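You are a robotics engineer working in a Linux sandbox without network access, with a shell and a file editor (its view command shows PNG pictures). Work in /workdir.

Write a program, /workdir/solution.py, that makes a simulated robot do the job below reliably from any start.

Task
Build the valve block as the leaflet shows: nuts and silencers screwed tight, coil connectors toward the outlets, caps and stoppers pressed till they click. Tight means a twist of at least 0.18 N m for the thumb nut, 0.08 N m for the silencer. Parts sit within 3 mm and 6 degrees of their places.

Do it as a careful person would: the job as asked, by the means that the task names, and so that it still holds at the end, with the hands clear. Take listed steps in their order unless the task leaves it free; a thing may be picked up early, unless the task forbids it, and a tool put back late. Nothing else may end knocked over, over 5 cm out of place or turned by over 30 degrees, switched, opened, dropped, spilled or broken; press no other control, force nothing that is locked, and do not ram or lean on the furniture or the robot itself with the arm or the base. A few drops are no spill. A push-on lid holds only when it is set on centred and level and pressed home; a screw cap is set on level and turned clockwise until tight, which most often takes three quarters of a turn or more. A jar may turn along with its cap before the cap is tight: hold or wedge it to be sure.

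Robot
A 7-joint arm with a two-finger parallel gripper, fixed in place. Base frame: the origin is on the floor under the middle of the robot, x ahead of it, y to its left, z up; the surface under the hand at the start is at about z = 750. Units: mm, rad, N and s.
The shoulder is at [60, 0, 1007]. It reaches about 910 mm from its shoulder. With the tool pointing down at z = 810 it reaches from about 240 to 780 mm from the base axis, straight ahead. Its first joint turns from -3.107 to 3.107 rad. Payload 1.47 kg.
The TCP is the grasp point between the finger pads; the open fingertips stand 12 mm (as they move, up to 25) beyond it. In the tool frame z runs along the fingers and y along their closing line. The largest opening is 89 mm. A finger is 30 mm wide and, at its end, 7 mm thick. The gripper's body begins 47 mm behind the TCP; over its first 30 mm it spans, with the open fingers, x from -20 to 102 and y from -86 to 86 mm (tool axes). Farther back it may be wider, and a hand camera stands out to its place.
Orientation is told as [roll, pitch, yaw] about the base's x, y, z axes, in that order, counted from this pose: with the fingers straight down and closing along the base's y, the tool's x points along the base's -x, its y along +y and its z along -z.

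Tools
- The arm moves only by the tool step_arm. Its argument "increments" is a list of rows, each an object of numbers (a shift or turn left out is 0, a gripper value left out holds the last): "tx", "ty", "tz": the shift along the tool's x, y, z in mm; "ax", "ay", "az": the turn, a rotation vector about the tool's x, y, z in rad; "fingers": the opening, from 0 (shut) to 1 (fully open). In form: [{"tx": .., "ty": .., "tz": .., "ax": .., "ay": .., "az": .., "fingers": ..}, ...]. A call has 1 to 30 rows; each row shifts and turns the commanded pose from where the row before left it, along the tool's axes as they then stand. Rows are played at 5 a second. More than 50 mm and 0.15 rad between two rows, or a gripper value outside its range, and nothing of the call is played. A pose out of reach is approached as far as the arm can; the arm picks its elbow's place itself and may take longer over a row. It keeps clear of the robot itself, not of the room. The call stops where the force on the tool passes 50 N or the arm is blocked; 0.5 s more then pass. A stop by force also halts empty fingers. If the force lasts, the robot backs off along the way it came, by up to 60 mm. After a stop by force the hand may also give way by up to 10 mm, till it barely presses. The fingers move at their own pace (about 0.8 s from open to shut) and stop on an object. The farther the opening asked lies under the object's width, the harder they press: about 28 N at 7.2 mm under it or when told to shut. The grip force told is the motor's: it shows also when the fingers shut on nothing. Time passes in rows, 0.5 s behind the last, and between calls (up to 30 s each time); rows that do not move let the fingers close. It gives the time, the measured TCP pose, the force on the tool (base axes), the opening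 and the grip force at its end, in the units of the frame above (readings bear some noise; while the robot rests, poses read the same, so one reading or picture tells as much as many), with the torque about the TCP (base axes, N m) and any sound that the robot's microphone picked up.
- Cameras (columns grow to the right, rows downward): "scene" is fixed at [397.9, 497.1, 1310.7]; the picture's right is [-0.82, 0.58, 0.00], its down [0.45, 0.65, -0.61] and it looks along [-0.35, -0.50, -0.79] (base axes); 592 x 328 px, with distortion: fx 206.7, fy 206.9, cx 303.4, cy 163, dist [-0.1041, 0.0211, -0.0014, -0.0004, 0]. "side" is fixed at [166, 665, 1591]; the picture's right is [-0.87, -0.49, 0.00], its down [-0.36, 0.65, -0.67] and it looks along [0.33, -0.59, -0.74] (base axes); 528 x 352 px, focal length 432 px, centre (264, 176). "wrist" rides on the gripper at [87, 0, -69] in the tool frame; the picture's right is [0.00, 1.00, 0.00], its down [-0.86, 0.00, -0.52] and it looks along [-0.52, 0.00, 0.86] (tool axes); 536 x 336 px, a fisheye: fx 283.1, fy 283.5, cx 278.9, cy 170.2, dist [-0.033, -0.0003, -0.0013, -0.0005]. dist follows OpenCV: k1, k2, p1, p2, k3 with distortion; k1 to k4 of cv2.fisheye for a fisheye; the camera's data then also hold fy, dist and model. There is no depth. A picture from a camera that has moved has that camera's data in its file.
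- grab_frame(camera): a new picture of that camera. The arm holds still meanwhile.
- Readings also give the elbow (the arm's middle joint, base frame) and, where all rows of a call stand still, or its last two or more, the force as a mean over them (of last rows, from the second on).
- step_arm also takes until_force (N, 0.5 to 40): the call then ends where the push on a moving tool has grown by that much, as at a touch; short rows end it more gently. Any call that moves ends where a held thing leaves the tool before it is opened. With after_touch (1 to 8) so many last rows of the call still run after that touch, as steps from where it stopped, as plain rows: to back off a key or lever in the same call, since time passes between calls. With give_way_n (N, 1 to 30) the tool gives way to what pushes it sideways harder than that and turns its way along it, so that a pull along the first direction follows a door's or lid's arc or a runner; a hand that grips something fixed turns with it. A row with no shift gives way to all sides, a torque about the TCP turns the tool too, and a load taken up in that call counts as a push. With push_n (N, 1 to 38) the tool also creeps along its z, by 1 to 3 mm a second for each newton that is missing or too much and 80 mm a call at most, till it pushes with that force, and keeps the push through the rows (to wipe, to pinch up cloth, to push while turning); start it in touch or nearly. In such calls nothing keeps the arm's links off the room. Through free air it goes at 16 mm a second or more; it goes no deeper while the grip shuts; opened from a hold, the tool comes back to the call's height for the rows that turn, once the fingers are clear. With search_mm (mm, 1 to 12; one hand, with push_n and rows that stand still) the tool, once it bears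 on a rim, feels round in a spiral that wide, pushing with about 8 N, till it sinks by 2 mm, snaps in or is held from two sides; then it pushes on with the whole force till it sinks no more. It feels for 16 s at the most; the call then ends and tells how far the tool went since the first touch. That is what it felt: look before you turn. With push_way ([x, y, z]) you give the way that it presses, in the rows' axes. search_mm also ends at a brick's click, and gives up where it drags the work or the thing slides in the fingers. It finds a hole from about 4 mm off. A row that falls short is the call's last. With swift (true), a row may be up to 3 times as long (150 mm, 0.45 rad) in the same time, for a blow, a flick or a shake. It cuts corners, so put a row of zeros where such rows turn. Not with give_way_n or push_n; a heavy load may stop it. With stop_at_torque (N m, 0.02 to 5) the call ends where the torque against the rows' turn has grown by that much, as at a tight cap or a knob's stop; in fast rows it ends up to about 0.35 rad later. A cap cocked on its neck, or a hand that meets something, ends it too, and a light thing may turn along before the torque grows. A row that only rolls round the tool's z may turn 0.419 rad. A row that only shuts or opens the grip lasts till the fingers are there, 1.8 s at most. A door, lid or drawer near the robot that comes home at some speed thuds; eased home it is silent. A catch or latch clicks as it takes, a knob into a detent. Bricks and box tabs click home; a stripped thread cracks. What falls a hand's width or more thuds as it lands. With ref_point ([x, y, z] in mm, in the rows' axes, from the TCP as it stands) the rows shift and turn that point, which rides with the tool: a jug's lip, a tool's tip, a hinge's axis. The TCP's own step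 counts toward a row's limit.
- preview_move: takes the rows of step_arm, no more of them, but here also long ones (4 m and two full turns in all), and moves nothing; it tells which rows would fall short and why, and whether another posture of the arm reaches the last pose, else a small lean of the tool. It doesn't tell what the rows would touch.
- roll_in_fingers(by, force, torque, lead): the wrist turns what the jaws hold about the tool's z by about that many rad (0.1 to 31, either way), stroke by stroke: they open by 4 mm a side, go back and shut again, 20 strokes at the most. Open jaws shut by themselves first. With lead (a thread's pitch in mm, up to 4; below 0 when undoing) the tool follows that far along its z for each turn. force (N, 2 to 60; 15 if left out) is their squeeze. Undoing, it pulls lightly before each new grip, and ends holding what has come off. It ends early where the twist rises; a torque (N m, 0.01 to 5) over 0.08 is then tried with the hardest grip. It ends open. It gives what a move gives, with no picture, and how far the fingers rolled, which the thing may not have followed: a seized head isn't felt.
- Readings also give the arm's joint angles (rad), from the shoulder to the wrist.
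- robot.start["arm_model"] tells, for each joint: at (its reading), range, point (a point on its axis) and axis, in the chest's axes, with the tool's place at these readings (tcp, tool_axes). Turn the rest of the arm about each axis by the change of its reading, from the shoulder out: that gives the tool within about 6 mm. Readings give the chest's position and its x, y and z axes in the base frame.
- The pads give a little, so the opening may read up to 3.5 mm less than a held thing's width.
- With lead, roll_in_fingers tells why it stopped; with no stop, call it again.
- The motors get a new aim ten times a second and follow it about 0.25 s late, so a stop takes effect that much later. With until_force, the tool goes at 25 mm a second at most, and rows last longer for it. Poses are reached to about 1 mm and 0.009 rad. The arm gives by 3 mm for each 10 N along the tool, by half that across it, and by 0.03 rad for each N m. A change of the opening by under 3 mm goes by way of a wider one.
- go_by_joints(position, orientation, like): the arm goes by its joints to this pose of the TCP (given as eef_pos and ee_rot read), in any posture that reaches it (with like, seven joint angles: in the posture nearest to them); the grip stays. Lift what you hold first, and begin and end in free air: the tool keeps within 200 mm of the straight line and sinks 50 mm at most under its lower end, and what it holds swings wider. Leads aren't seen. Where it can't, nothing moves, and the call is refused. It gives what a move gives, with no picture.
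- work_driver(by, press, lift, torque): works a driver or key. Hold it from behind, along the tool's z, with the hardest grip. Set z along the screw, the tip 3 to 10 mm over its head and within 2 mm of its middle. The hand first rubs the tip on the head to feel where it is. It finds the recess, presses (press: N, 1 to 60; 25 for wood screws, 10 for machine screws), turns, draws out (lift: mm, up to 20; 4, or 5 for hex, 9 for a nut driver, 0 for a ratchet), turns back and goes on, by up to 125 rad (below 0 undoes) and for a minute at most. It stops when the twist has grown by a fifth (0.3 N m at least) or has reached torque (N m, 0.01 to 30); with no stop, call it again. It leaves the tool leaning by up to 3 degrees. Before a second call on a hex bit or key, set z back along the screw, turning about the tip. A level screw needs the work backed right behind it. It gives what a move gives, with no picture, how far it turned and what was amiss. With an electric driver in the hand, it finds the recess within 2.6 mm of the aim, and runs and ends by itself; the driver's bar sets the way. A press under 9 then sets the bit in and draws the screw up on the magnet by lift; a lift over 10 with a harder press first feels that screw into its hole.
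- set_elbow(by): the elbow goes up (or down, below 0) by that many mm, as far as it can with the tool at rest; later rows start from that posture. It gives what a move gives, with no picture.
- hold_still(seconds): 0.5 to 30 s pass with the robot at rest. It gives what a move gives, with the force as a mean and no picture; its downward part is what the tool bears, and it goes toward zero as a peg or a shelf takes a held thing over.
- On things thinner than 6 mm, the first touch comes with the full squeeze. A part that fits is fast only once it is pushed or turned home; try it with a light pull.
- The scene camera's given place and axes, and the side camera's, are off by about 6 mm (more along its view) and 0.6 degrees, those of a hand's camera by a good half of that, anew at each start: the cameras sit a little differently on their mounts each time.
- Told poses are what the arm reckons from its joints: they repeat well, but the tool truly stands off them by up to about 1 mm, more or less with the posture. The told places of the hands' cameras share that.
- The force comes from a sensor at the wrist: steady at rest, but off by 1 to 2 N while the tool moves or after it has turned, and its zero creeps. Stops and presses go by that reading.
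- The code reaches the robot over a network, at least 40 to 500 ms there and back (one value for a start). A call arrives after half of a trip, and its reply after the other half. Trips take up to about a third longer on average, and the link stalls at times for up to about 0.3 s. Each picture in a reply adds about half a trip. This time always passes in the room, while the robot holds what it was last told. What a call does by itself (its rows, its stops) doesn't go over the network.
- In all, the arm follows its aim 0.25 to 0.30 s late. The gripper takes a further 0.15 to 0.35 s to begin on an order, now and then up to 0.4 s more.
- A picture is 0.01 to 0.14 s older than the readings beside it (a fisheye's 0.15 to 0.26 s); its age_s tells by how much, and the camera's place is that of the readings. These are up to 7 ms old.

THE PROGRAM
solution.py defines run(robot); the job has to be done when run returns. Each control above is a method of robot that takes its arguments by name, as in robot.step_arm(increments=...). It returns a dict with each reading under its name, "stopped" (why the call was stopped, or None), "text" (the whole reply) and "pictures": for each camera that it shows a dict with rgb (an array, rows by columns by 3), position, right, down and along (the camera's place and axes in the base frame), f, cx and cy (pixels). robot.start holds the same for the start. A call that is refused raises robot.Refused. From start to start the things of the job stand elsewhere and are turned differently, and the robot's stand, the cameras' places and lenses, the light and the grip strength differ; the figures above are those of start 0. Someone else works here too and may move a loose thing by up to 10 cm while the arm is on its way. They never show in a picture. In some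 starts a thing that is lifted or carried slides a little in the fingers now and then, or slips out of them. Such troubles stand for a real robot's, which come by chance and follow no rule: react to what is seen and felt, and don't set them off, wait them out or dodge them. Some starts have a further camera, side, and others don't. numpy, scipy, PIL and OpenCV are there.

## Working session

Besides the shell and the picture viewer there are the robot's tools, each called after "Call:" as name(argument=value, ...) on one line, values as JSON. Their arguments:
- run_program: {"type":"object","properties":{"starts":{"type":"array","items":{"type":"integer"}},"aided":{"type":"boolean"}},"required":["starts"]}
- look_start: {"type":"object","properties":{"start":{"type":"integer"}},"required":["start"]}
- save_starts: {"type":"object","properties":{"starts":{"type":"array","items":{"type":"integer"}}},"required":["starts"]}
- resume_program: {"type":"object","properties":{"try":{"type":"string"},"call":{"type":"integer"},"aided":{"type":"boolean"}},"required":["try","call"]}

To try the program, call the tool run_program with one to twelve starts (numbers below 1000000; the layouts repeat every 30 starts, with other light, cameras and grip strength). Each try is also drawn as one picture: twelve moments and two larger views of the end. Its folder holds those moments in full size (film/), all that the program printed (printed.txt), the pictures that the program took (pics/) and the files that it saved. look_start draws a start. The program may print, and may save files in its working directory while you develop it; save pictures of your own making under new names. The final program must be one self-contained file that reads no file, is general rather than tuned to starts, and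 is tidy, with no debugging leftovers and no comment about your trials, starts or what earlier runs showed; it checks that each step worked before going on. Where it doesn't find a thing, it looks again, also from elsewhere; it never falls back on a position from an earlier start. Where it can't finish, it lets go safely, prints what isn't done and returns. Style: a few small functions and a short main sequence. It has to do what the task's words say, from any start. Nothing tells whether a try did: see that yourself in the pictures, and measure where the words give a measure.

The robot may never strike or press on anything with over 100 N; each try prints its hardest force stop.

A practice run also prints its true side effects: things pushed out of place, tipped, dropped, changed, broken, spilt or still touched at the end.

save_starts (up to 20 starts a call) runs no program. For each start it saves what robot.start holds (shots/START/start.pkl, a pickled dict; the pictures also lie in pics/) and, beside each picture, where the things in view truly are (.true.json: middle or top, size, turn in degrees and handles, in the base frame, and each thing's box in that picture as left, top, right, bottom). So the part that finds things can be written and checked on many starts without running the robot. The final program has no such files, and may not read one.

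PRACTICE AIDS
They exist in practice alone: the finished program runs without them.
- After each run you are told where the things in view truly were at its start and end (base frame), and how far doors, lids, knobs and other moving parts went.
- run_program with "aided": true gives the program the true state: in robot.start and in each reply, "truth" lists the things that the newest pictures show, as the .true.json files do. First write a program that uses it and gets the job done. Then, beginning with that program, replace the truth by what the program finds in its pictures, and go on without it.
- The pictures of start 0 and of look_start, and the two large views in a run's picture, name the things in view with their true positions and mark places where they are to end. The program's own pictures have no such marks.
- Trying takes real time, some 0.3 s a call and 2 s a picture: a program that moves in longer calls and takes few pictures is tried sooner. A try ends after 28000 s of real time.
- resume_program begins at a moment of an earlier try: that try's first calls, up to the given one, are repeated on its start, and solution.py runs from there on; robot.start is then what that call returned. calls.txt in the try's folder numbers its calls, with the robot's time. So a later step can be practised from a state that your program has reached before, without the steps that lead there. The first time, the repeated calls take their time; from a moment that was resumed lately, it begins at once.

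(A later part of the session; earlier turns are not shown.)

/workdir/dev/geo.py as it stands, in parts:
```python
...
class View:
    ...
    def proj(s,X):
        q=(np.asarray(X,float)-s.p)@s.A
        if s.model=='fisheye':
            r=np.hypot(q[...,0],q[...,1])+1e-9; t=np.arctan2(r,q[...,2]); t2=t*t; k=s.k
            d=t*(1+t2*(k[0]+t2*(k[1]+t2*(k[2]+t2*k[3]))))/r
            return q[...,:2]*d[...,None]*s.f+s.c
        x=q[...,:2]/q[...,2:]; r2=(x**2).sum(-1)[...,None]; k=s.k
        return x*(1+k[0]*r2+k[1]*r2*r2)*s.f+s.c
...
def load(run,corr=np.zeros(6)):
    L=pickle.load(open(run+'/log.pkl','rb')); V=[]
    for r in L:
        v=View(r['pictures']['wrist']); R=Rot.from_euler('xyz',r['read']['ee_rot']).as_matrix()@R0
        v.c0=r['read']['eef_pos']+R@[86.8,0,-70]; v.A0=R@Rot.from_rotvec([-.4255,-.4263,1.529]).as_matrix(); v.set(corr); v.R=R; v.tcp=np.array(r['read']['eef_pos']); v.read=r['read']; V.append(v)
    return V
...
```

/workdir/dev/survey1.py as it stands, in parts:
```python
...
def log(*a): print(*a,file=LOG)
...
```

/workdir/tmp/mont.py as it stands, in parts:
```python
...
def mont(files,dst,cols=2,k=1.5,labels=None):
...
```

Call:
run_program(starts=[60,61,62,63,64,65,66,67,68,69,70,71], aided=true)

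```text
start 60: the program ran to its end; ended at 53 s after 47 calls; force stops 0; side effects: none; picture: runs/012_start60/film.png
truly, at the start (base frame, mm): valve cartridge middle [739.0, 156.0, 784.0], turned 25.0 degrees; solenoid coil middle [467.0, -17.0, 765.0], turned 116.0 degrees; valve cartridge middle [490.0, 300.0, 789.0], turned -97.0 degrees; solenoid coil middle [607.0, -321.0, 781.0], turned 50.0 degrees; valve cartridge middle [546.0, 454.0, 784.0], turned -108.0 degrees; solenoid coil middle [467.0, -107.0, 765.0], turned 156.0 degrees; valve cartridge middle [787.0, 384.0, 784.0], turned 79.0 degrees; solenoid coil middle [537.0, -233.0, 781.0], turned 16.0 degrees; retaining plate middle [651.0, 5.0, 769.0], turned -98.0 degrees; coil cap middle [647.0, -175.0, 757.0], turned 167.0 degrees; coil cap middle [606.0, -211.0, 773.0], turned -64.0 degrees; coil cap middle [629.0, -389.0, 773.0], turned -1.0 degrees; coil cap middle [487.0, -452.0, 757.0], turned 32.0 degrees; thumb nut middle [621.0, 370.0, 782.0], turned 75.0 degrees; silencer middle [721.0, 262.0, 759.0], turned -61.0 degrees; test port stopper middle [444.0, 335.0, 767.0], turned 28.0 degrees
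truly, at the end (base frame, mm): valve cartridge middle [739.0, 156.0, 784.0], turned 25.0 degrees; solenoid coil middle [467.0, -17.0, 765.0], turned 116.0 degrees; valve cartridge middle [490.0, 300.0, 789.0], turned -97.0 degrees; solenoid coil middle [607.0, -321.0, 781.0], turned 50.0 degrees; valve cartridge middle [546.0, 454.0, 784.0], turned -108.0 degrees; solenoid coil middle [467.0, -107.0, 765.0], turned 156.0 degrees; valve cartridge middle [787.0, 384.0, 784.0], turned 79.0 degrees; solenoid coil middle [537.0, -233.0, 781.0], turned 16.0 degrees; retaining plate middle [651.0, 5.0, 769.0], turned -98.0 degrees; coil cap middle [647.0, -175.0, 757.0], turned 167.0 degrees; coil cap middle [606.0, -211.0, 773.0], turned -64.0 degrees; coil cap middle [629.0, -389.0, 773.0], turned -1.0 degrees; coil cap middle [487.0, -452.0, 757.0], turned 32.0 degrees; thumb nut middle [621.0, 370.0, 782.0], turned 75.0 degrees; silencer middle [721.0, 262.0, 759.0], turned -61.0 degrees; test port stopper middle [444.0, 335.0, 767.0], turned 28.0 degrees

start 61: the program ran to its end; ended at 74 s after 47 calls; force stops 0; side effects: none; picture: runs/012_start61/film.png
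truly, at the start (base frame, mm): valve cartridge middle [713.0, 239.0, 784.0], turned 47.0 degrees; solenoid coil middle [585.0, -163.0, 778.0], turned -72.0 degrees; valve cartridge middle [551.0, 469.0, 784.0], turned -35.0 degrees; solenoid coil middle [722.0, -283.0, 765.0], turned -44.0 degrees; valve cartridge middle [628.0, 497.0, 784.0], turned -125.0 degrees; solenoid coil middle [489.0, -449.0, 765.0], turned 127.0 degrees; valve cartridge middle [431.0, 230.0, 784.0], turned -131.0 degrees; solenoid coil middle [584.0, -436.0, 765.0], turned -107.0 degrees; retaining plate middle [660.0, 0.0, 769.0], turned -90.0 degrees; coil cap middle [459.0, -281.0, 757.0], turned 59.0 degrees; coil cap middle [550.0, -279.0, 773.0], turned -112.0 degrees; coil cap middle [605.0, -32.0, 757.0], turned -162.0 degrees; coil cap middle [427.0, -207.0, 757.0], turned -80.0 degrees; thumb nut middle [536.0, 312.0, 782.0], turned 7.0 degrees; silencer middle [730.0, 114.0, 768.0], turned -140.0 degrees; test port stopper middle [429.0, 147.0, 767.0], turned 95.0 degrees
truly, at the end (base frame, mm): valve cartridge middle [713.0, 239.0, 784.0], turned 47.0 degrees; solenoid coil middle [585.0, -163.0, 778.0], turned -72.0 degrees; valve cartridge middle [551.0, 469.0, 784.0], turned -35.0 degrees; solenoid coil middle [722.0, -283.0, 765.0], turned -44.0 degrees; valve cartridge middle [628.0, 497.0, 784.0], turned -125.0 degrees; solenoid coil middle [489.0, -449.0, 765.0], turned 127.0 degrees; valve cartridge middle [431.0, 230.0, 784.0], turned -131.0 degrees; solenoid coil middle [584.0, -436.0, 765.0], turned -107.0 degrees; retaining plate middle [660.0, 0.0, 769.0], turned -90.0 degrees; coil cap middle [459.0, -281.0, 757.0], turned 59.0 degrees; coil cap middle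 [550.0, -279.0, 773.0], turned -112.0 degrees; coil cap middle [605.0, -32.0, 757.0], turned -162.0 degrees; coil cap middle [427.0, -207.0, 757.0], turned -80.0 degrees; thumb nut middle [536.0, 312.0, 782.0], turned 7.0 degrees; silencer middle [730.0, 114.0, 768.0], turned -140.0 degrees; test port stopper middle [429.0, 147.0, 767.0], turned 95.0 degrees

start 62: the program ran to its end; ended at 67 s after 47 calls; force stops 0; side effects: none; picture: runs/012_start62/film.png
truly, at the start (base frame, mm): valve cartridge middle [769.0, 331.0, 784.0], turned 72.0 degrees; solenoid coil middle [487.0, -186.0, 765.0], turned -172.0 degrees; valve cartridge middle [446.0, 136.0, 784.0], turned 146.0 degrees; solenoid coil middle [485.0, -314.0, 765.0], turned -102.0 degrees; valve cartridge middle [557.0, 213.0, 774.0], turned -6.0 degrees; solenoid coil middle [524.0, -79.0, 765.0], turned 153.0 degrees; valve cartridge middle [519.0, 292.0, 784.0], turned -159.0 degrees; solenoid coil middle [779.0, -247.0, 765.0], turned -174.0 degrees; retaining plate middle [710.0, 50.0, 769.0], turned -90.0 degrees; coil cap middle [759.0, -20.0, 757.0], turned -36.0 degrees; coil cap middle [757.0, -352.0, 757.0], turned -180.0 degrees; coil cap middle [720.0, -385.0, 757.0], turned -103.0 degrees; coil cap middle [662.0, -294.0, 773.0], turned 135.0 degrees; thumb nut middle [589.0, 434.0, 782.0], turned 175.0 degrees; silencer middle [554.0, 485.0, 768.0], turned 35.0 degrees; test port stopper middle [499.0, 396.0, 767.0], turned -91.0 degrees
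truly, at the end (base frame, mm): valve cartridge middle [769.0, 331.0, 784.0], turned 72.0 degrees; solenoid coil middle [487.0, -186.0, 765.0], turned -172.0 degrees; valve cartridge middle [446.0, 136.0, 784.0], turned 146.0 degrees; solenoid coil middle [485.0, -314.0, 765.0], turned -102.0 degrees; valve cartridge middle [557.0, 213.0, 774.0], turned -6.0 degrees; solenoid coil middle [524.0, -79.0, 765.0], turned 153.0 degrees; valve cartridge middle [519.0, 292.0, 784.0], turned -159.0 degrees; solenoid coil middle [779.0, -247.0, 765.0], turned -174.0 degrees; retaining plate middle [710.0, 50.0, 769.0], turned -90.0 degrees; coil cap middle [759.0, -20.0, 757.0], turned -36.0 degrees; coil cap middle [757.0, -352.0, 757.0], turned -180.0 degrees; coil cap middle [720.0, -385.0, 757.0], turned -103.0 degrees; coil cap middle [662.0, -294.0, 773.0], turned 135.0 degrees; thumb nut middle [589.0, 434.0, 782.0], turned 175.0 degrees; silencer middle [554.0, 485.0, 768.0], turned 35.0 degrees; test port stopper middle [499.0, 396.0, 767.0], turned -91.0 degrees

start 63: the program ran to its end; ended at 67 s after 56 calls; force stops 0; side effects: none; picture: runs/012_start63/film.png
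truly, at the start (base frame, mm): valve cartridge middle [553.0, 164.0, 774.0], turned -174.0 degrees; solenoid coil middle [498.0, -114.0, 765.0], turned 150.0 degrees; valve cartridge middle [483.0, 150.0, 784.0], turned 126.0 degrees; solenoid coil middle [765.0, -101.0, 765.0], turned 162.0 degrees; valve cartridge middle [829.0, 311.0, 784.0], turned 106.0 degrees; solenoid coil middle [624.0, -431.0, 765.0], turned 93.0 degrees; valve cartridge middle [768.0, 381.0, 784.0], turned 133.0 degrees; solenoid coil middle [643.0, -271.0, 781.0], turned 124.0 degrees; retaining plate middle [697.0, 27.0, 769.0], turned -84.0 degrees; coil cap middle [495.0, -266.0, 757.0], turned 54.0 degrees; coil cap middle [516.0, -360.0, 757.0], turned 59.0 degrees; coil cap middle [630.0, -172.0, 760.0], turned 29.0 degrees; coil cap middle [653.0, -349.0, 773.0], turned -169.0 degrees; thumb nut middle [622.0, 333.0, 782.0], turned 144.0 degrees; silencer middle [583.0, 424.0, 768.0], turned 38.0 degrees; test port stopper middle [774.0, 182.0, 767.0], turned 110.0 degrees
truly, at the end (base frame, mm): valve cartridge middle [553.0, 164.0, 774.0], turned -174.0 degrees; solenoid coil middle [498.0, -114.0, 765.0], turned 150.0 degrees; valve cartridge middle [483.0, 150.0, 784.0], turned 126.0 degrees; solenoid coil middle [765.0, -101.0, 765.0], turned 162.0 degrees; valve cartridge middle [829.0, 311.0, 784.0], turned 106.0 degrees; solenoid coil middle [624.0, -431.0, 765.0], turned 93.0 degrees; valve cartridge middle [768.0, 381.0, 784.0], turned 133.0 degrees; solenoid coil middle [643.0, -271.0, 781.0], turned 124.0 degrees; retaining plate middle [697.0, 27.0, 769.0], turned -84.0 degrees; coil cap middle [495.0, -266.0, 757.0], turned 54.0 degrees; coil cap middle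 [516.0, -360.0, 757.0], turned 59.0 degrees; coil cap middle [630.0, -172.0, 760.0], turned 29.0 degrees; coil cap middle [653.0, -349.0, 773.0], turned -169.0 degrees; thumb nut middle [622.0, 333.0, 782.0], turned 144.0 degrees; silencer middle [583.0, 424.0, 768.0], turned 38.0 degrees; test port stopper middle [774.0, 182.0, 767.0], turned 110.0 degrees

start 64: the program ran to its end; ended at 56 s after 47 calls; force stops 0; side effects: none; picture: runs/012_start64/film.png
truly, at the start (base frame, mm): valve cartridge middle [757.0, 125.0, 784.0], turned 86.0 degrees; solenoid coil middle [450.0, -244.0, 765.0], turned 40.0 degrees; valve cartridge middle [736.0, 179.0, 784.0], turned -65.0 degrees; solenoid coil middle [610.0, -366.0, 767.0], turned 144.0 degrees; valve cartridge middle [671.0, 284.0, 784.0], turned 37.0 degrees; solenoid coil middle [618.0, -634.0, 765.0], turned -130.0 degrees; valve cartridge middle [439.0, -32.0, 784.0], turned 86.0 degrees; solenoid coil middle [444.0, -320.0, 765.0], turned 19.0 degrees; retaining plate middle [664.0, -208.0, 769.0], turned -94.0 degrees; coil cap middle [681.0, -380.0, 757.0], turned -93.0 degrees; coil cap middle [555.0, -521.0, 773.0], turned 144.0 degrees; coil cap middle [491.0, -572.0, 773.0], turned -156.0 degrees; coil cap middle [654.0, -435.0, 773.0], turned 30.0 degrees; thumb nut middle [559.0, 200.0, 782.0], turned -7.0 degrees; silencer middle [627.0, -29.0, 768.0], turned 110.0 degrees; test port stopper middle [713.0, -9.0, 767.0], turned 117.0 degrees
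truly, at the end (base frame, mm): valve cartridge middle [757.0, 125.0, 784.0], turned 86.0 degrees; solenoid coil middle [450.0, -244.0, 765.0], turned 40.0 degrees; valve cartridge middle [736.0, 179.0, 784.0], turned -65.0 degrees; solenoid coil middle [610.0, -366.0, 767.0], turned 144.0 degrees; valve cartridge middle [671.0, 284.0, 784.0], turned 37.0 degrees; solenoid coil middle [618.0, -634.0, 765.0], turned -130.0 degrees; valve cartridge middle [439.0, -32.0, 784.0], turned 86.0 degrees; solenoid coil middle [444.0, -320.0, 765.0], turned 19.0 degrees; retaining plate middle [664.0, -208.0, 769.0], turned -94.0 degrees; coil cap middle [681.0, -380.0, 757.0], turned -93.0 degrees; coil cap middle [555.0, -521.0, 773.0], turned 144.0 degrees; coil cap middle [491.0, -572.0, 773.0], turned -156.0 degrees; coil cap middle [654.0, -435.0, 773.0], turned 30.0 degrees; thumb nut middle [559.0, 200.0, 782.0], turned -7.0 degrees; silencer middle [627.0, -29.0, 768.0], turned 110.0 degrees; test port stopper middle [713.0, -9.0, 767.0], turned 117.0 degrees

start 65: the program ran to its end; ended at 40 s after 38 calls; force stops 0; side effects: none; picture: runs/012_start65/film.png
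truly, at the start (base frame, mm): valve cartridge middle [504.0, 569.0, 784.0], turned 146.0 degrees; solenoid coil middle [496.0, -352.0, 765.0], turned 109.0 degrees; valve cartridge middle [716.0, 435.0, 784.0], turned -8.0 degrees; solenoid coil middle [619.0, -233.0, 781.0], turned 23.0 degrees; valve cartridge middle [454.0, 438.0, 784.0], turned -37.0 degrees; solenoid coil middle [433.0, -132.0, 765.0], turned -137.0 degrees; valve cartridge middle [739.0, 26.0, 784.0], turned -92.0 degrees; solenoid coil middle [510.0, -244.0, 781.0], turned -175.0 degrees; retaining plate middle [660.0, 100.0, 769.0], turned -90.0 degrees; coil cap middle [607.0, -8.0, 757.0], turned 52.0 degrees; coil cap middle [590.0, -99.0, 773.0], turned 105.0 degrees; coil cap middle [458.0, -29.0, 757.0], turned -2.0 degrees; coil cap middle [716.0, -199.0, 757.0], turned -110.0 degrees; thumb nut middle [527.0, 373.0, 782.0], turned 108.0 degrees; silencer middle [731.0, 313.0, 768.0], turned -64.0 degrees; test port stopper middle [376.0, 246.0, 767.0], turned 3.0 degrees
truly, at the end (base frame, mm): valve cartridge middle [504.0, 569.0, 784.0], turned 146.0 degrees; solenoid coil middle [496.0, -352.0, 765.0], turned 109.0 degrees; valve cartridge middle [716.0, 435.0, 784.0], turned -8.0 degrees; solenoid coil middle [619.0, -233.0, 781.0], turned 23.0 degrees; valve cartridge middle [454.0, 438.0, 784.0], turned -37.0 degrees; solenoid coil middle [433.0, -132.0, 765.0], turned -137.0 degrees; valve cartridge middle [739.0, 26.0, 784.0], turned -92.0 degrees; solenoid coil middle [510.0, -244.0, 781.0], turned -175.0 degrees; retaining plate middle [660.0, 100.0, 769.0], turned -90.0 degrees; coil cap middle [607.0, -8.0, 757.0], turned 52.0 degrees; coil cap middle [590.0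, -99.0, 773.0], turned 105.0 degrees; coil cap middle [458.0, -29.0, 757.0], turned -2.0 degrees; coil cap middle [716.0, -199.0, 757.0], turned -110.0 degrees; thumb nut middle [527.0, 373.0, 782.0], turned 108.0 degrees; silencer middle [731.0, 313.0, 768.0], turned -64.0 degrees; test port stopper middle [376.0, 246.0, 767.0], turned 3.0 degrees

start 66: the program ran to its end; ended at 41 s after 38 calls; force stops 0; side effects: none; picture: runs/012_start66/film.png
truly, at the start (base frame, mm): valve cartridge middle [592.0, 464.0, 789.0], turned 149.0 degrees; solenoid coil middle [686.0, -229.0, 781.0], turned 121.0 degrees; valve cartridge middle [739.0, 275.0, 784.0], turned -62.0 degrees; solenoid coil middle [705.0, -147.0, 781.0], turned 84.0 degrees; valve cartridge middle [701.0, 225.0, 784.0], turned 142.0 degrees; solenoid coil middle [485.0, -367.0, 765.0], turned -142.0 degrees; valve cartridge middle [754.0, 348.0, 784.0], turned -147.0 degrees; solenoid coil middle [544.0, -186.0, 781.0], turned -61.0 degrees; retaining plate middle [733.0, 47.0, 769.0], turned -93.0 degrees; coil cap middle [769.0, -285.0, 757.0], turned 159.0 degrees; coil cap middle [477.0, -116.0, 757.0], turned 148.0 degrees; coil cap middle [632.0, -274.0, 773.0], turned -113.0 degrees; coil cap middle [560.0, -400.0, 757.0], turned 169.0 degrees; thumb nut middle [572.0, 261.0, 782.0], turned -73.0 degrees; silencer middle [653.0, 166.0, 768.0], turned 146.0 degrees; test port stopper middle [472.0, 367.0, 767.0], turned 35.0 degrees
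truly, at the end (base frame, mm): valve cartridge middle [592.0, 464.0, 789.0], turned 149.0 degrees; solenoid coil middle [686.0, -229.0, 781.0], turned 121.0 degrees; valve cartridge middle [739.0, 275.0, 784.0], turned -62.0 degrees; solenoid coil middle [705.0, -147.0, 781.0], turned 84.0 degrees; valve cartridge middle [701.0, 225.0, 784.0], turned 142.0 degrees; solenoid coil middle [485.0, -367.0, 765.0], turned -142.0 degrees; valve cartridge middle [754.0, 348.0, 784.0], turned -147.0 degrees; solenoid coil middle [544.0, -186.0, 781.0], turned -61.0 degrees; retaining plate middle [733.0, 47.0, 769.0], turned -93.0 degrees; coil cap middle [769.0, -285.0, 757.0], turned 159.0 degrees; coil cap middle [477.0, -116.0, 757.0], turned 148.0 degrees; coil cap middle [632.0, -274.0, 773.0], turned -113.0 degrees; coil cap middle [560.0, -400.0, 757.0], turned 169.0 degrees; thumb nut middle [572.0, 261.0, 782.0], turned -73.0 degrees; silencer middle [653.0, 166.0, 768.0], turned 146.0 degrees; test port stopper middle [472.0, 367.0, 767.0], turned 35.0 degrees

start 67: the program ran to its end; ended at 73 s after 57 calls; force stops 0; side effects: none; picture: runs/012_start67/film.png
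truly, at the start (base frame, mm): valve cartridge middle [636.0, 170.0, 784.0], turned 93.0 degrees; solenoid coil middle [698.0, -227.0, 781.0], turned -147.0 degrees; valve cartridge middle [756.0, 248.0, 784.0], turned 105.0 degrees; solenoid coil middle [744.0, -151.0, 771.0], turned 6.0 degrees; valve cartridge middle [506.0, 132.0, 784.0], turned -105.0 degrees; solenoid coil middle [488.0, -350.0, 765.0], turned 177.0 degrees; valve cartridge middle [484.0, 326.0, 784.0], turned -91.0 degrees; solenoid coil middle [515.0, -145.0, 765.0], turned -25.0 degrees; retaining plate middle [694.0, 12.0, 769.0], turned -91.0 degrees; coil cap middle [495.0, -80.0, 757.0], turned 103.0 degrees; coil cap middle [740.0, -351.0, 773.0], turned 3.0 degrees; coil cap middle [752.0, -254.0, 773.0], turned 13.0 degrees; coil cap middle [496.0, -403.0, 757.0], turned 107.0 degrees; thumb nut middle [572.0, 335.0, 782.0], turned -90.0 degrees; silencer middle [584.0, 180.0, 767.0], turned 164.0 degrees; test port stopper middle [755.0, 102.0, 767.0], turned 132.0 degrees
truly, at the end (base frame, mm): valve cartridge middle [636.0, 170.0, 784.0], turned 93.0 degrees; solenoid coil middle [698.0, -227.0, 781.0], turned -147.0 degrees; valve cartridge middle [756.0, 248.0, 784.0], turned 105.0 degrees; solenoid coil middle [744.0, -151.0, 771.0], turned 6.0 degrees; valve cartridge middle [506.0, 132.0, 784.0], turned -105.0 degrees; solenoid coil middle [488.0, -350.0, 765.0], turned 177.0 degrees; valve cartridge middle [484.0, 326.0, 784.0], turned -91.0 degrees; solenoid coil middle [515.0, -145.0, 765.0], turned -25.0 degrees; retaining plate middle [694.0, 12.0, 769.0], turned -91.0 degrees; coil cap middle [495.0, -80.0, 757.0], turned 103.0 degrees; coil cap middle [740.0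, -351.0, 773.0], turned 3.0 degrees; coil cap middle [752.0, -254.0, 773.0], turned 13.0 degrees; coil cap middle [496.0, -403.0, 757.0], turned 107.0 degrees; thumb nut middle [572.0, 335.0, 782.0], turned -90.0 degrees; silencer middle [584.0, 180.0, 767.0], turned 164.0 degrees; test port stopper middle [755.0, 102.0, 767.0], turned 132.0 degrees

start 68: the program ran to its end; ended at 50 s after 47 calls; force stops 0; side effects: none; picture: runs/012_start68/film.png
truly, at the start (base frame, mm): valve cartridge middle [357.0, 39.0, 784.0], turned 132.0 degrees; solenoid coil middle [551.0, -370.0, 781.0], turned -163.0 degrees; valve cartridge middle [413.0, 367.0, 784.0], turned -120.0 degrees; solenoid coil middle [447.0, -166.0, 765.0], turned 88.0 degrees; valve cartridge middle [763.0, 436.0, 784.0], turned -105.0 degrees; solenoid coil middle [734.0, -310.0, 765.0], turned -157.0 degrees; valve cartridge middle [415.0, 200.0, 784.0], turned -65.0 degrees; solenoid coil middle [623.0, -458.0, 765.0], turned -38.0 degrees; retaining plate middle [675.0, -1.0, 769.0], turned -89.0 degrees; coil cap middle [611.0, -321.0, 773.0], turned -54.0 degrees; coil cap middle [423.0, -222.0, 757.0], turned 139.0 degrees; coil cap middle [712.0, -221.0, 757.0], turned 160.0 degrees; thumb nut middle [629.0, 350.0, 782.0], turned -77.0 degrees; silencer middle [736.0, 129.0, 768.0], turned -167.0 degrees; test port stopper middle [444.0, 312.0, 767.0], turned 14.0 degrees; thumb nut middle [586.0, 187.0, 782.0], turned -72.0 degrees
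truly, at the end (base frame, mm): valve cartridge middle [357.0, 39.0, 784.0], turned 132.0 degrees; solenoid coil middle [551.0, -370.0, 781.0], turned -163.0 degrees; valve cartridge middle [413.0, 367.0, 784.0], turned -120.0 degrees; solenoid coil middle [447.0, -166.0, 765.0], turned 88.0 degrees; valve cartridge middle [763.0, 436.0, 784.0], turned -105.0 degrees; solenoid coil middle [734.0, -310.0, 765.0], turned -157.0 degrees; valve cartridge middle [415.0, 200.0, 784.0], turned -65.0 degrees; solenoid coil middle [623.0, -458.0, 765.0], turned -38.0 degrees; retaining plate middle [675.0, -1.0, 769.0], turned -89.0 degrees; coil cap middle [608.0, 101.0, 757.0], turned 62.0 degrees; coil cap middle [611.0, -321.0, 773.0], turned -54.0 degrees; coil cap middle [423.0, -222.0, 757.0], turned 139.0 degrees; coil cap middle [712.0, -221.0, 757.0], turned 160.0 degrees; thumb nut middle [629.0, 350.0, 782.0], turned -77.0 degrees; silencer middle [736.0, 129.0, 768.0], turned -167.0 degrees; test port stopper middle [444.0, 312.0, 767.0], turned 14.0 degrees

start 69: the program ran to its end; ended at 40 s after 38 calls; force stops 0; side effects: none; picture: runs/012_start69/film.png
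truly, at the start (base frame, mm): valve cartridge middle [733.0, 135.0, 784.0], turned -5.0 degrees; solenoid coil middle [583.0, -480.0, 781.0], turned -96.0 degrees; valve cartridge middle [408.0, 23.0, 784.0], turned -31.0 degrees; solenoid coil middle [719.0, -310.0, 765.0], turned -125.0 degrees; valve cartridge middle [452.0, 186.0, 784.0], turned -154.0 degrees; solenoid coil middle [421.0, -428.0, 765.0], turned -21.0 degrees; valve cartridge middle [391.0, -143.0, 784.0], turned -89.0 degrees; solenoid coil middle [680.0, -566.0, 781.0], turned -144.0 degrees; retaining plate middle [649.0, -217.0, 769.0], turned -88.0 degrees; coil cap middle [512.0, -650.0, 757.0], turned 27.0 degrees; coil cap middle [466.0, -619.0, 757.0], turned -128.0 degrees; coil cap middle [750.0, -527.0, 757.0], turned 19.0 degrees; coil cap middle [469.0, -571.0, 757.0], turned 171.0 degrees; thumb nut middle [605.0, 84.0, 782.0], turned -24.0 degrees; silencer middle [687.0, 229.0, 768.0], turned -107.0 degrees; test port stopper middle [609.0, -32.0, 767.0], turned 115.0 degrees
truly, at the end (base frame, mm): valve cartridge middle [733.0, 135.0, 784.0], turned -5.0 degrees; solenoid coil middle [583.0, -480.0, 781.0], turned -96.0 degrees; valve cartridge middle [408.0, 23.0, 784.0], turned -31.0 degrees; solenoid coil middle [719.0, -310.0, 765.0], turned -125.0 degrees; valve cartridge middle [452.0, 186.0, 784.0], turned -154.0 degrees; solenoid coil middle [421.0, -428.0, 765.0], turned -21.0 degrees; valve cartridge middle [391.0, -143.0, 784.0], turned -89.0 degrees; solenoid coil middle [680.0, -566.0, 781.0], turned -144.0 degrees; retaining plate middle [649.0, -217.0, 769.0], turned -88.0 degrees; coil cap middle [512.0, -650.0, 757.0], turned 27.0 degrees; coil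 cap middle [466.0, -619.0, 757.0], turned -128.0 degrees; coil cap middle [750.0, -527.0, 757.0], turned 19.0 degrees; coil cap middle [469.0, -571.0, 757.0], turned 171.0 degrees; thumb nut middle [605.0, 84.0, 782.0], turned -24.0 degrees; silencer middle [687.0, 229.0, 768.0], turned -107.0 degrees; test port stopper middle [609.0, -32.0, 767.0], turned 115.0 degrees

start 70: the program ran to its end; ended at 59 s after 47 calls; force stops 0; side effects: none; picture: runs/012_start70/film.png
truly, at the start (base frame, mm): valve cartridge middle [754.0, 367.0, 784.0], turned 0.0 degrees; solenoid coil middle [438.0, -90.0, 765.0], turned 131.0 degrees; valve cartridge middle [721.0, 428.0, 784.0], turned -107.0 degrees; solenoid coil middle [522.0, -450.0, 765.0], turned 7.0 degrees; valve cartridge middle [393.0, 236.0, 784.0], turned 14.0 degrees; solenoid coil middle [668.0, -282.0, 781.0], turned 101.0 degrees; valve cartridge middle [710.0, 175.0, 784.0], turned 124.0 degrees; solenoid coil middle [509.0, -256.0, 781.0], turned -28.0 degrees; retaining plate middle [660.0, 0.0, 769.0], turned -90.0 degrees; coil cap middle [705.0, -40.0, 757.0], turned 177.0 degrees; coil cap middle [565.0, -394.0, 773.0], turned -179.0 degrees; coil cap middle [663.0, -430.0, 757.0], turned -78.0 degrees; coil cap middle [618.0, -392.0, 773.0], turned 39.0 degrees; thumb nut middle [521.0, 211.0, 782.0], turned -37.0 degrees; silencer middle [613.0, 96.0, 768.0], turned -179.0 degrees; test port stopper middle [598.0, -63.0, 767.0], turned 151.0 degrees
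truly, at the end (base frame, mm): valve cartridge middle [754.0, 367.0, 784.0], turned 0.0 degrees; solenoid coil middle [438.0, -90.0, 765.0], turned 131.0 degrees; valve cartridge middle [721.0, 428.0, 784.0], turned -107.0 degrees; solenoid coil middle [522.0, -450.0, 765.0], turned 7.0 degrees; valve cartridge middle [393.0, 236.0, 784.0], turned 14.0 degrees; solenoid coil middle [668.0, -282.0, 781.0], turned 101.0 degrees; valve cartridge middle [710.0, 175.0, 784.0], turned 124.0 degrees; solenoid coil middle [509.0, -256.0, 781.0], turned -28.0 degrees; retaining plate middle [660.0, 0.0, 769.0], turned -90.0 degrees; coil cap middle [705.0, -40.0, 757.0], turned 177.0 degrees; coil cap middle [565.0, -394.0, 773.0], turned -179.0 degrees; coil cap middle [663.0, -430.0, 757.0], turned -78.0 degrees; coil cap middle [618.0, -392.0, 773.0], turned 39.0 degrees; thumb nut middle [521.0, 211.0, 782.0], turned -37.0 degrees; silencer middle [613.0, 96.0, 768.0], turned -179.0 degrees; test port stopper middle [598.0, -63.0, 767.0], turned 151.0 degrees

start 71: the program ran to its end; ended at 66 s after 57 calls; force stops 0; side effects: none; picture: runs/012_start71/film.png
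truly, at the start (base frame, mm): valve cartridge middle [681.0, 114.0, 784.0], turned 38.0 degrees; solenoid coil middle [757.0, -359.0, 765.0], turned -147.0 degrees; valve cartridge middle [626.0, 389.0, 784.0], turned 8.0 degrees; solenoid coil middle [427.0, -181.0, 765.0], turned -141.0 degrees; valve cartridge middle [371.0, 244.0, 784.0], turned 165.0 degrees; solenoid coil middle [454.0, -390.0, 767.0], turned -95.0 degrees; valve cartridge middle [741.0, 149.0, 784.0], turned -108.0 degrees; solenoid coil middle [459.0, -226.0, 765.0], turned -153.0 degrees; retaining plate middle [677.0, -82.0, 769.0], turned -97.0 degrees; coil cap middle [423.0, -296.0, 757.0], turned -59.0 degrees; coil cap middle [656.0, -471.0, 773.0], turned 27.0 degrees; coil cap middle [439.0, -451.0, 757.0], turned -141.0 degrees; coil cap middle [725.0, -260.0, 757.0], turned 112.0 degrees; thumb nut middle [523.0, 248.0, 782.0], turned -172.0 degrees; silencer middle [696.0, 287.0, 768.0], turned 48.0 degrees; test port stopper middle [779.0, 323.0, 767.0], turned 138.0 degrees
truly, at the end (base frame, mm): valve cartridge middle [681.0, 114.0, 784.0], turned 38.0 degrees; solenoid coil middle [757.0, -359.0, 765.0], turned -147.0 degrees; valve cartridge middle [626.0, 389.0, 784.0], turned 8.0 degrees; solenoid coil middle [427.0, -181.0, 765.0], turned -141.0 degrees; valve cartridge middle [371.0, 244.0, 784.0], turned 165.0 degrees; solenoid coil middle [454.0, -390.0, 767.0], turned -95.0 degrees; valve cartridge middle [741.0, 149.0, 784.0], turned -108.0 degrees; solenoid coil middle [459.0, -226.0, 765.0], turned -153.0 degrees; retaining plate middle [677.0, -82.0, 769.0], turned -97.0 degrees; coil cap middle [423.0, -296.0, 757.0], turned -59.0 degrees; coil cap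 middle [656.0, -471.0, 773.0], turned 27.0 degrees; coil cap middle [439.0, -451.0, 757.0], turned -141.0 degrees; coil cap middle [725.0, -260.0, 757.0], turned 112.0 degrees; thumb nut middle [523.0, 248.0, 782.0], turned -172.0 degrees; silencer middle [696.0, 287.0, 768.0], turned 48.0 degrees; test port stopper middle [779.0, 323.0, 767.0], turned 138.0 degrees
```

```bash
cd /workdir; cat > tmp/c1.py <<'E'
import sys; sys.path+=['dev','tmp']
from geo import *; from mont import mont
ims=[];lab=[]
for s in (61,62,63,64,67,68,70,71):
    L=pickle.load(open(f'runs/012_start{s}/log.pkl','rb')); V=load(f'runs/012_start{s}')
    seen={tuple(t['centre']):t for r in L for t in r['truth']}
    ts=[t for t in seen.values() if t.get('tilt',0)>4][:4]
    for t in ts:
        c=[v for v in V[12:] if np.linalg.norm(v.proj(np.array(t['centre']))-[279,135])<45][:3]
        for v in c:
            u=v.proj(np.array(t['centre'])).astype(int); im=v.rgb[u[1]-42:u[1]+42,u[0]-42:u[0]+42,::-1].copy()
            ims.append((255*(im/255.)**0.7).astype(np.uint8)); lab.append(f"{s} {t['name'][-8:]} t{t['tilt']}")
mont(ims,'tmp/a.png',6,2.8,lab)
E
python3 tmp/c1.py
```

```text
(no output)
```

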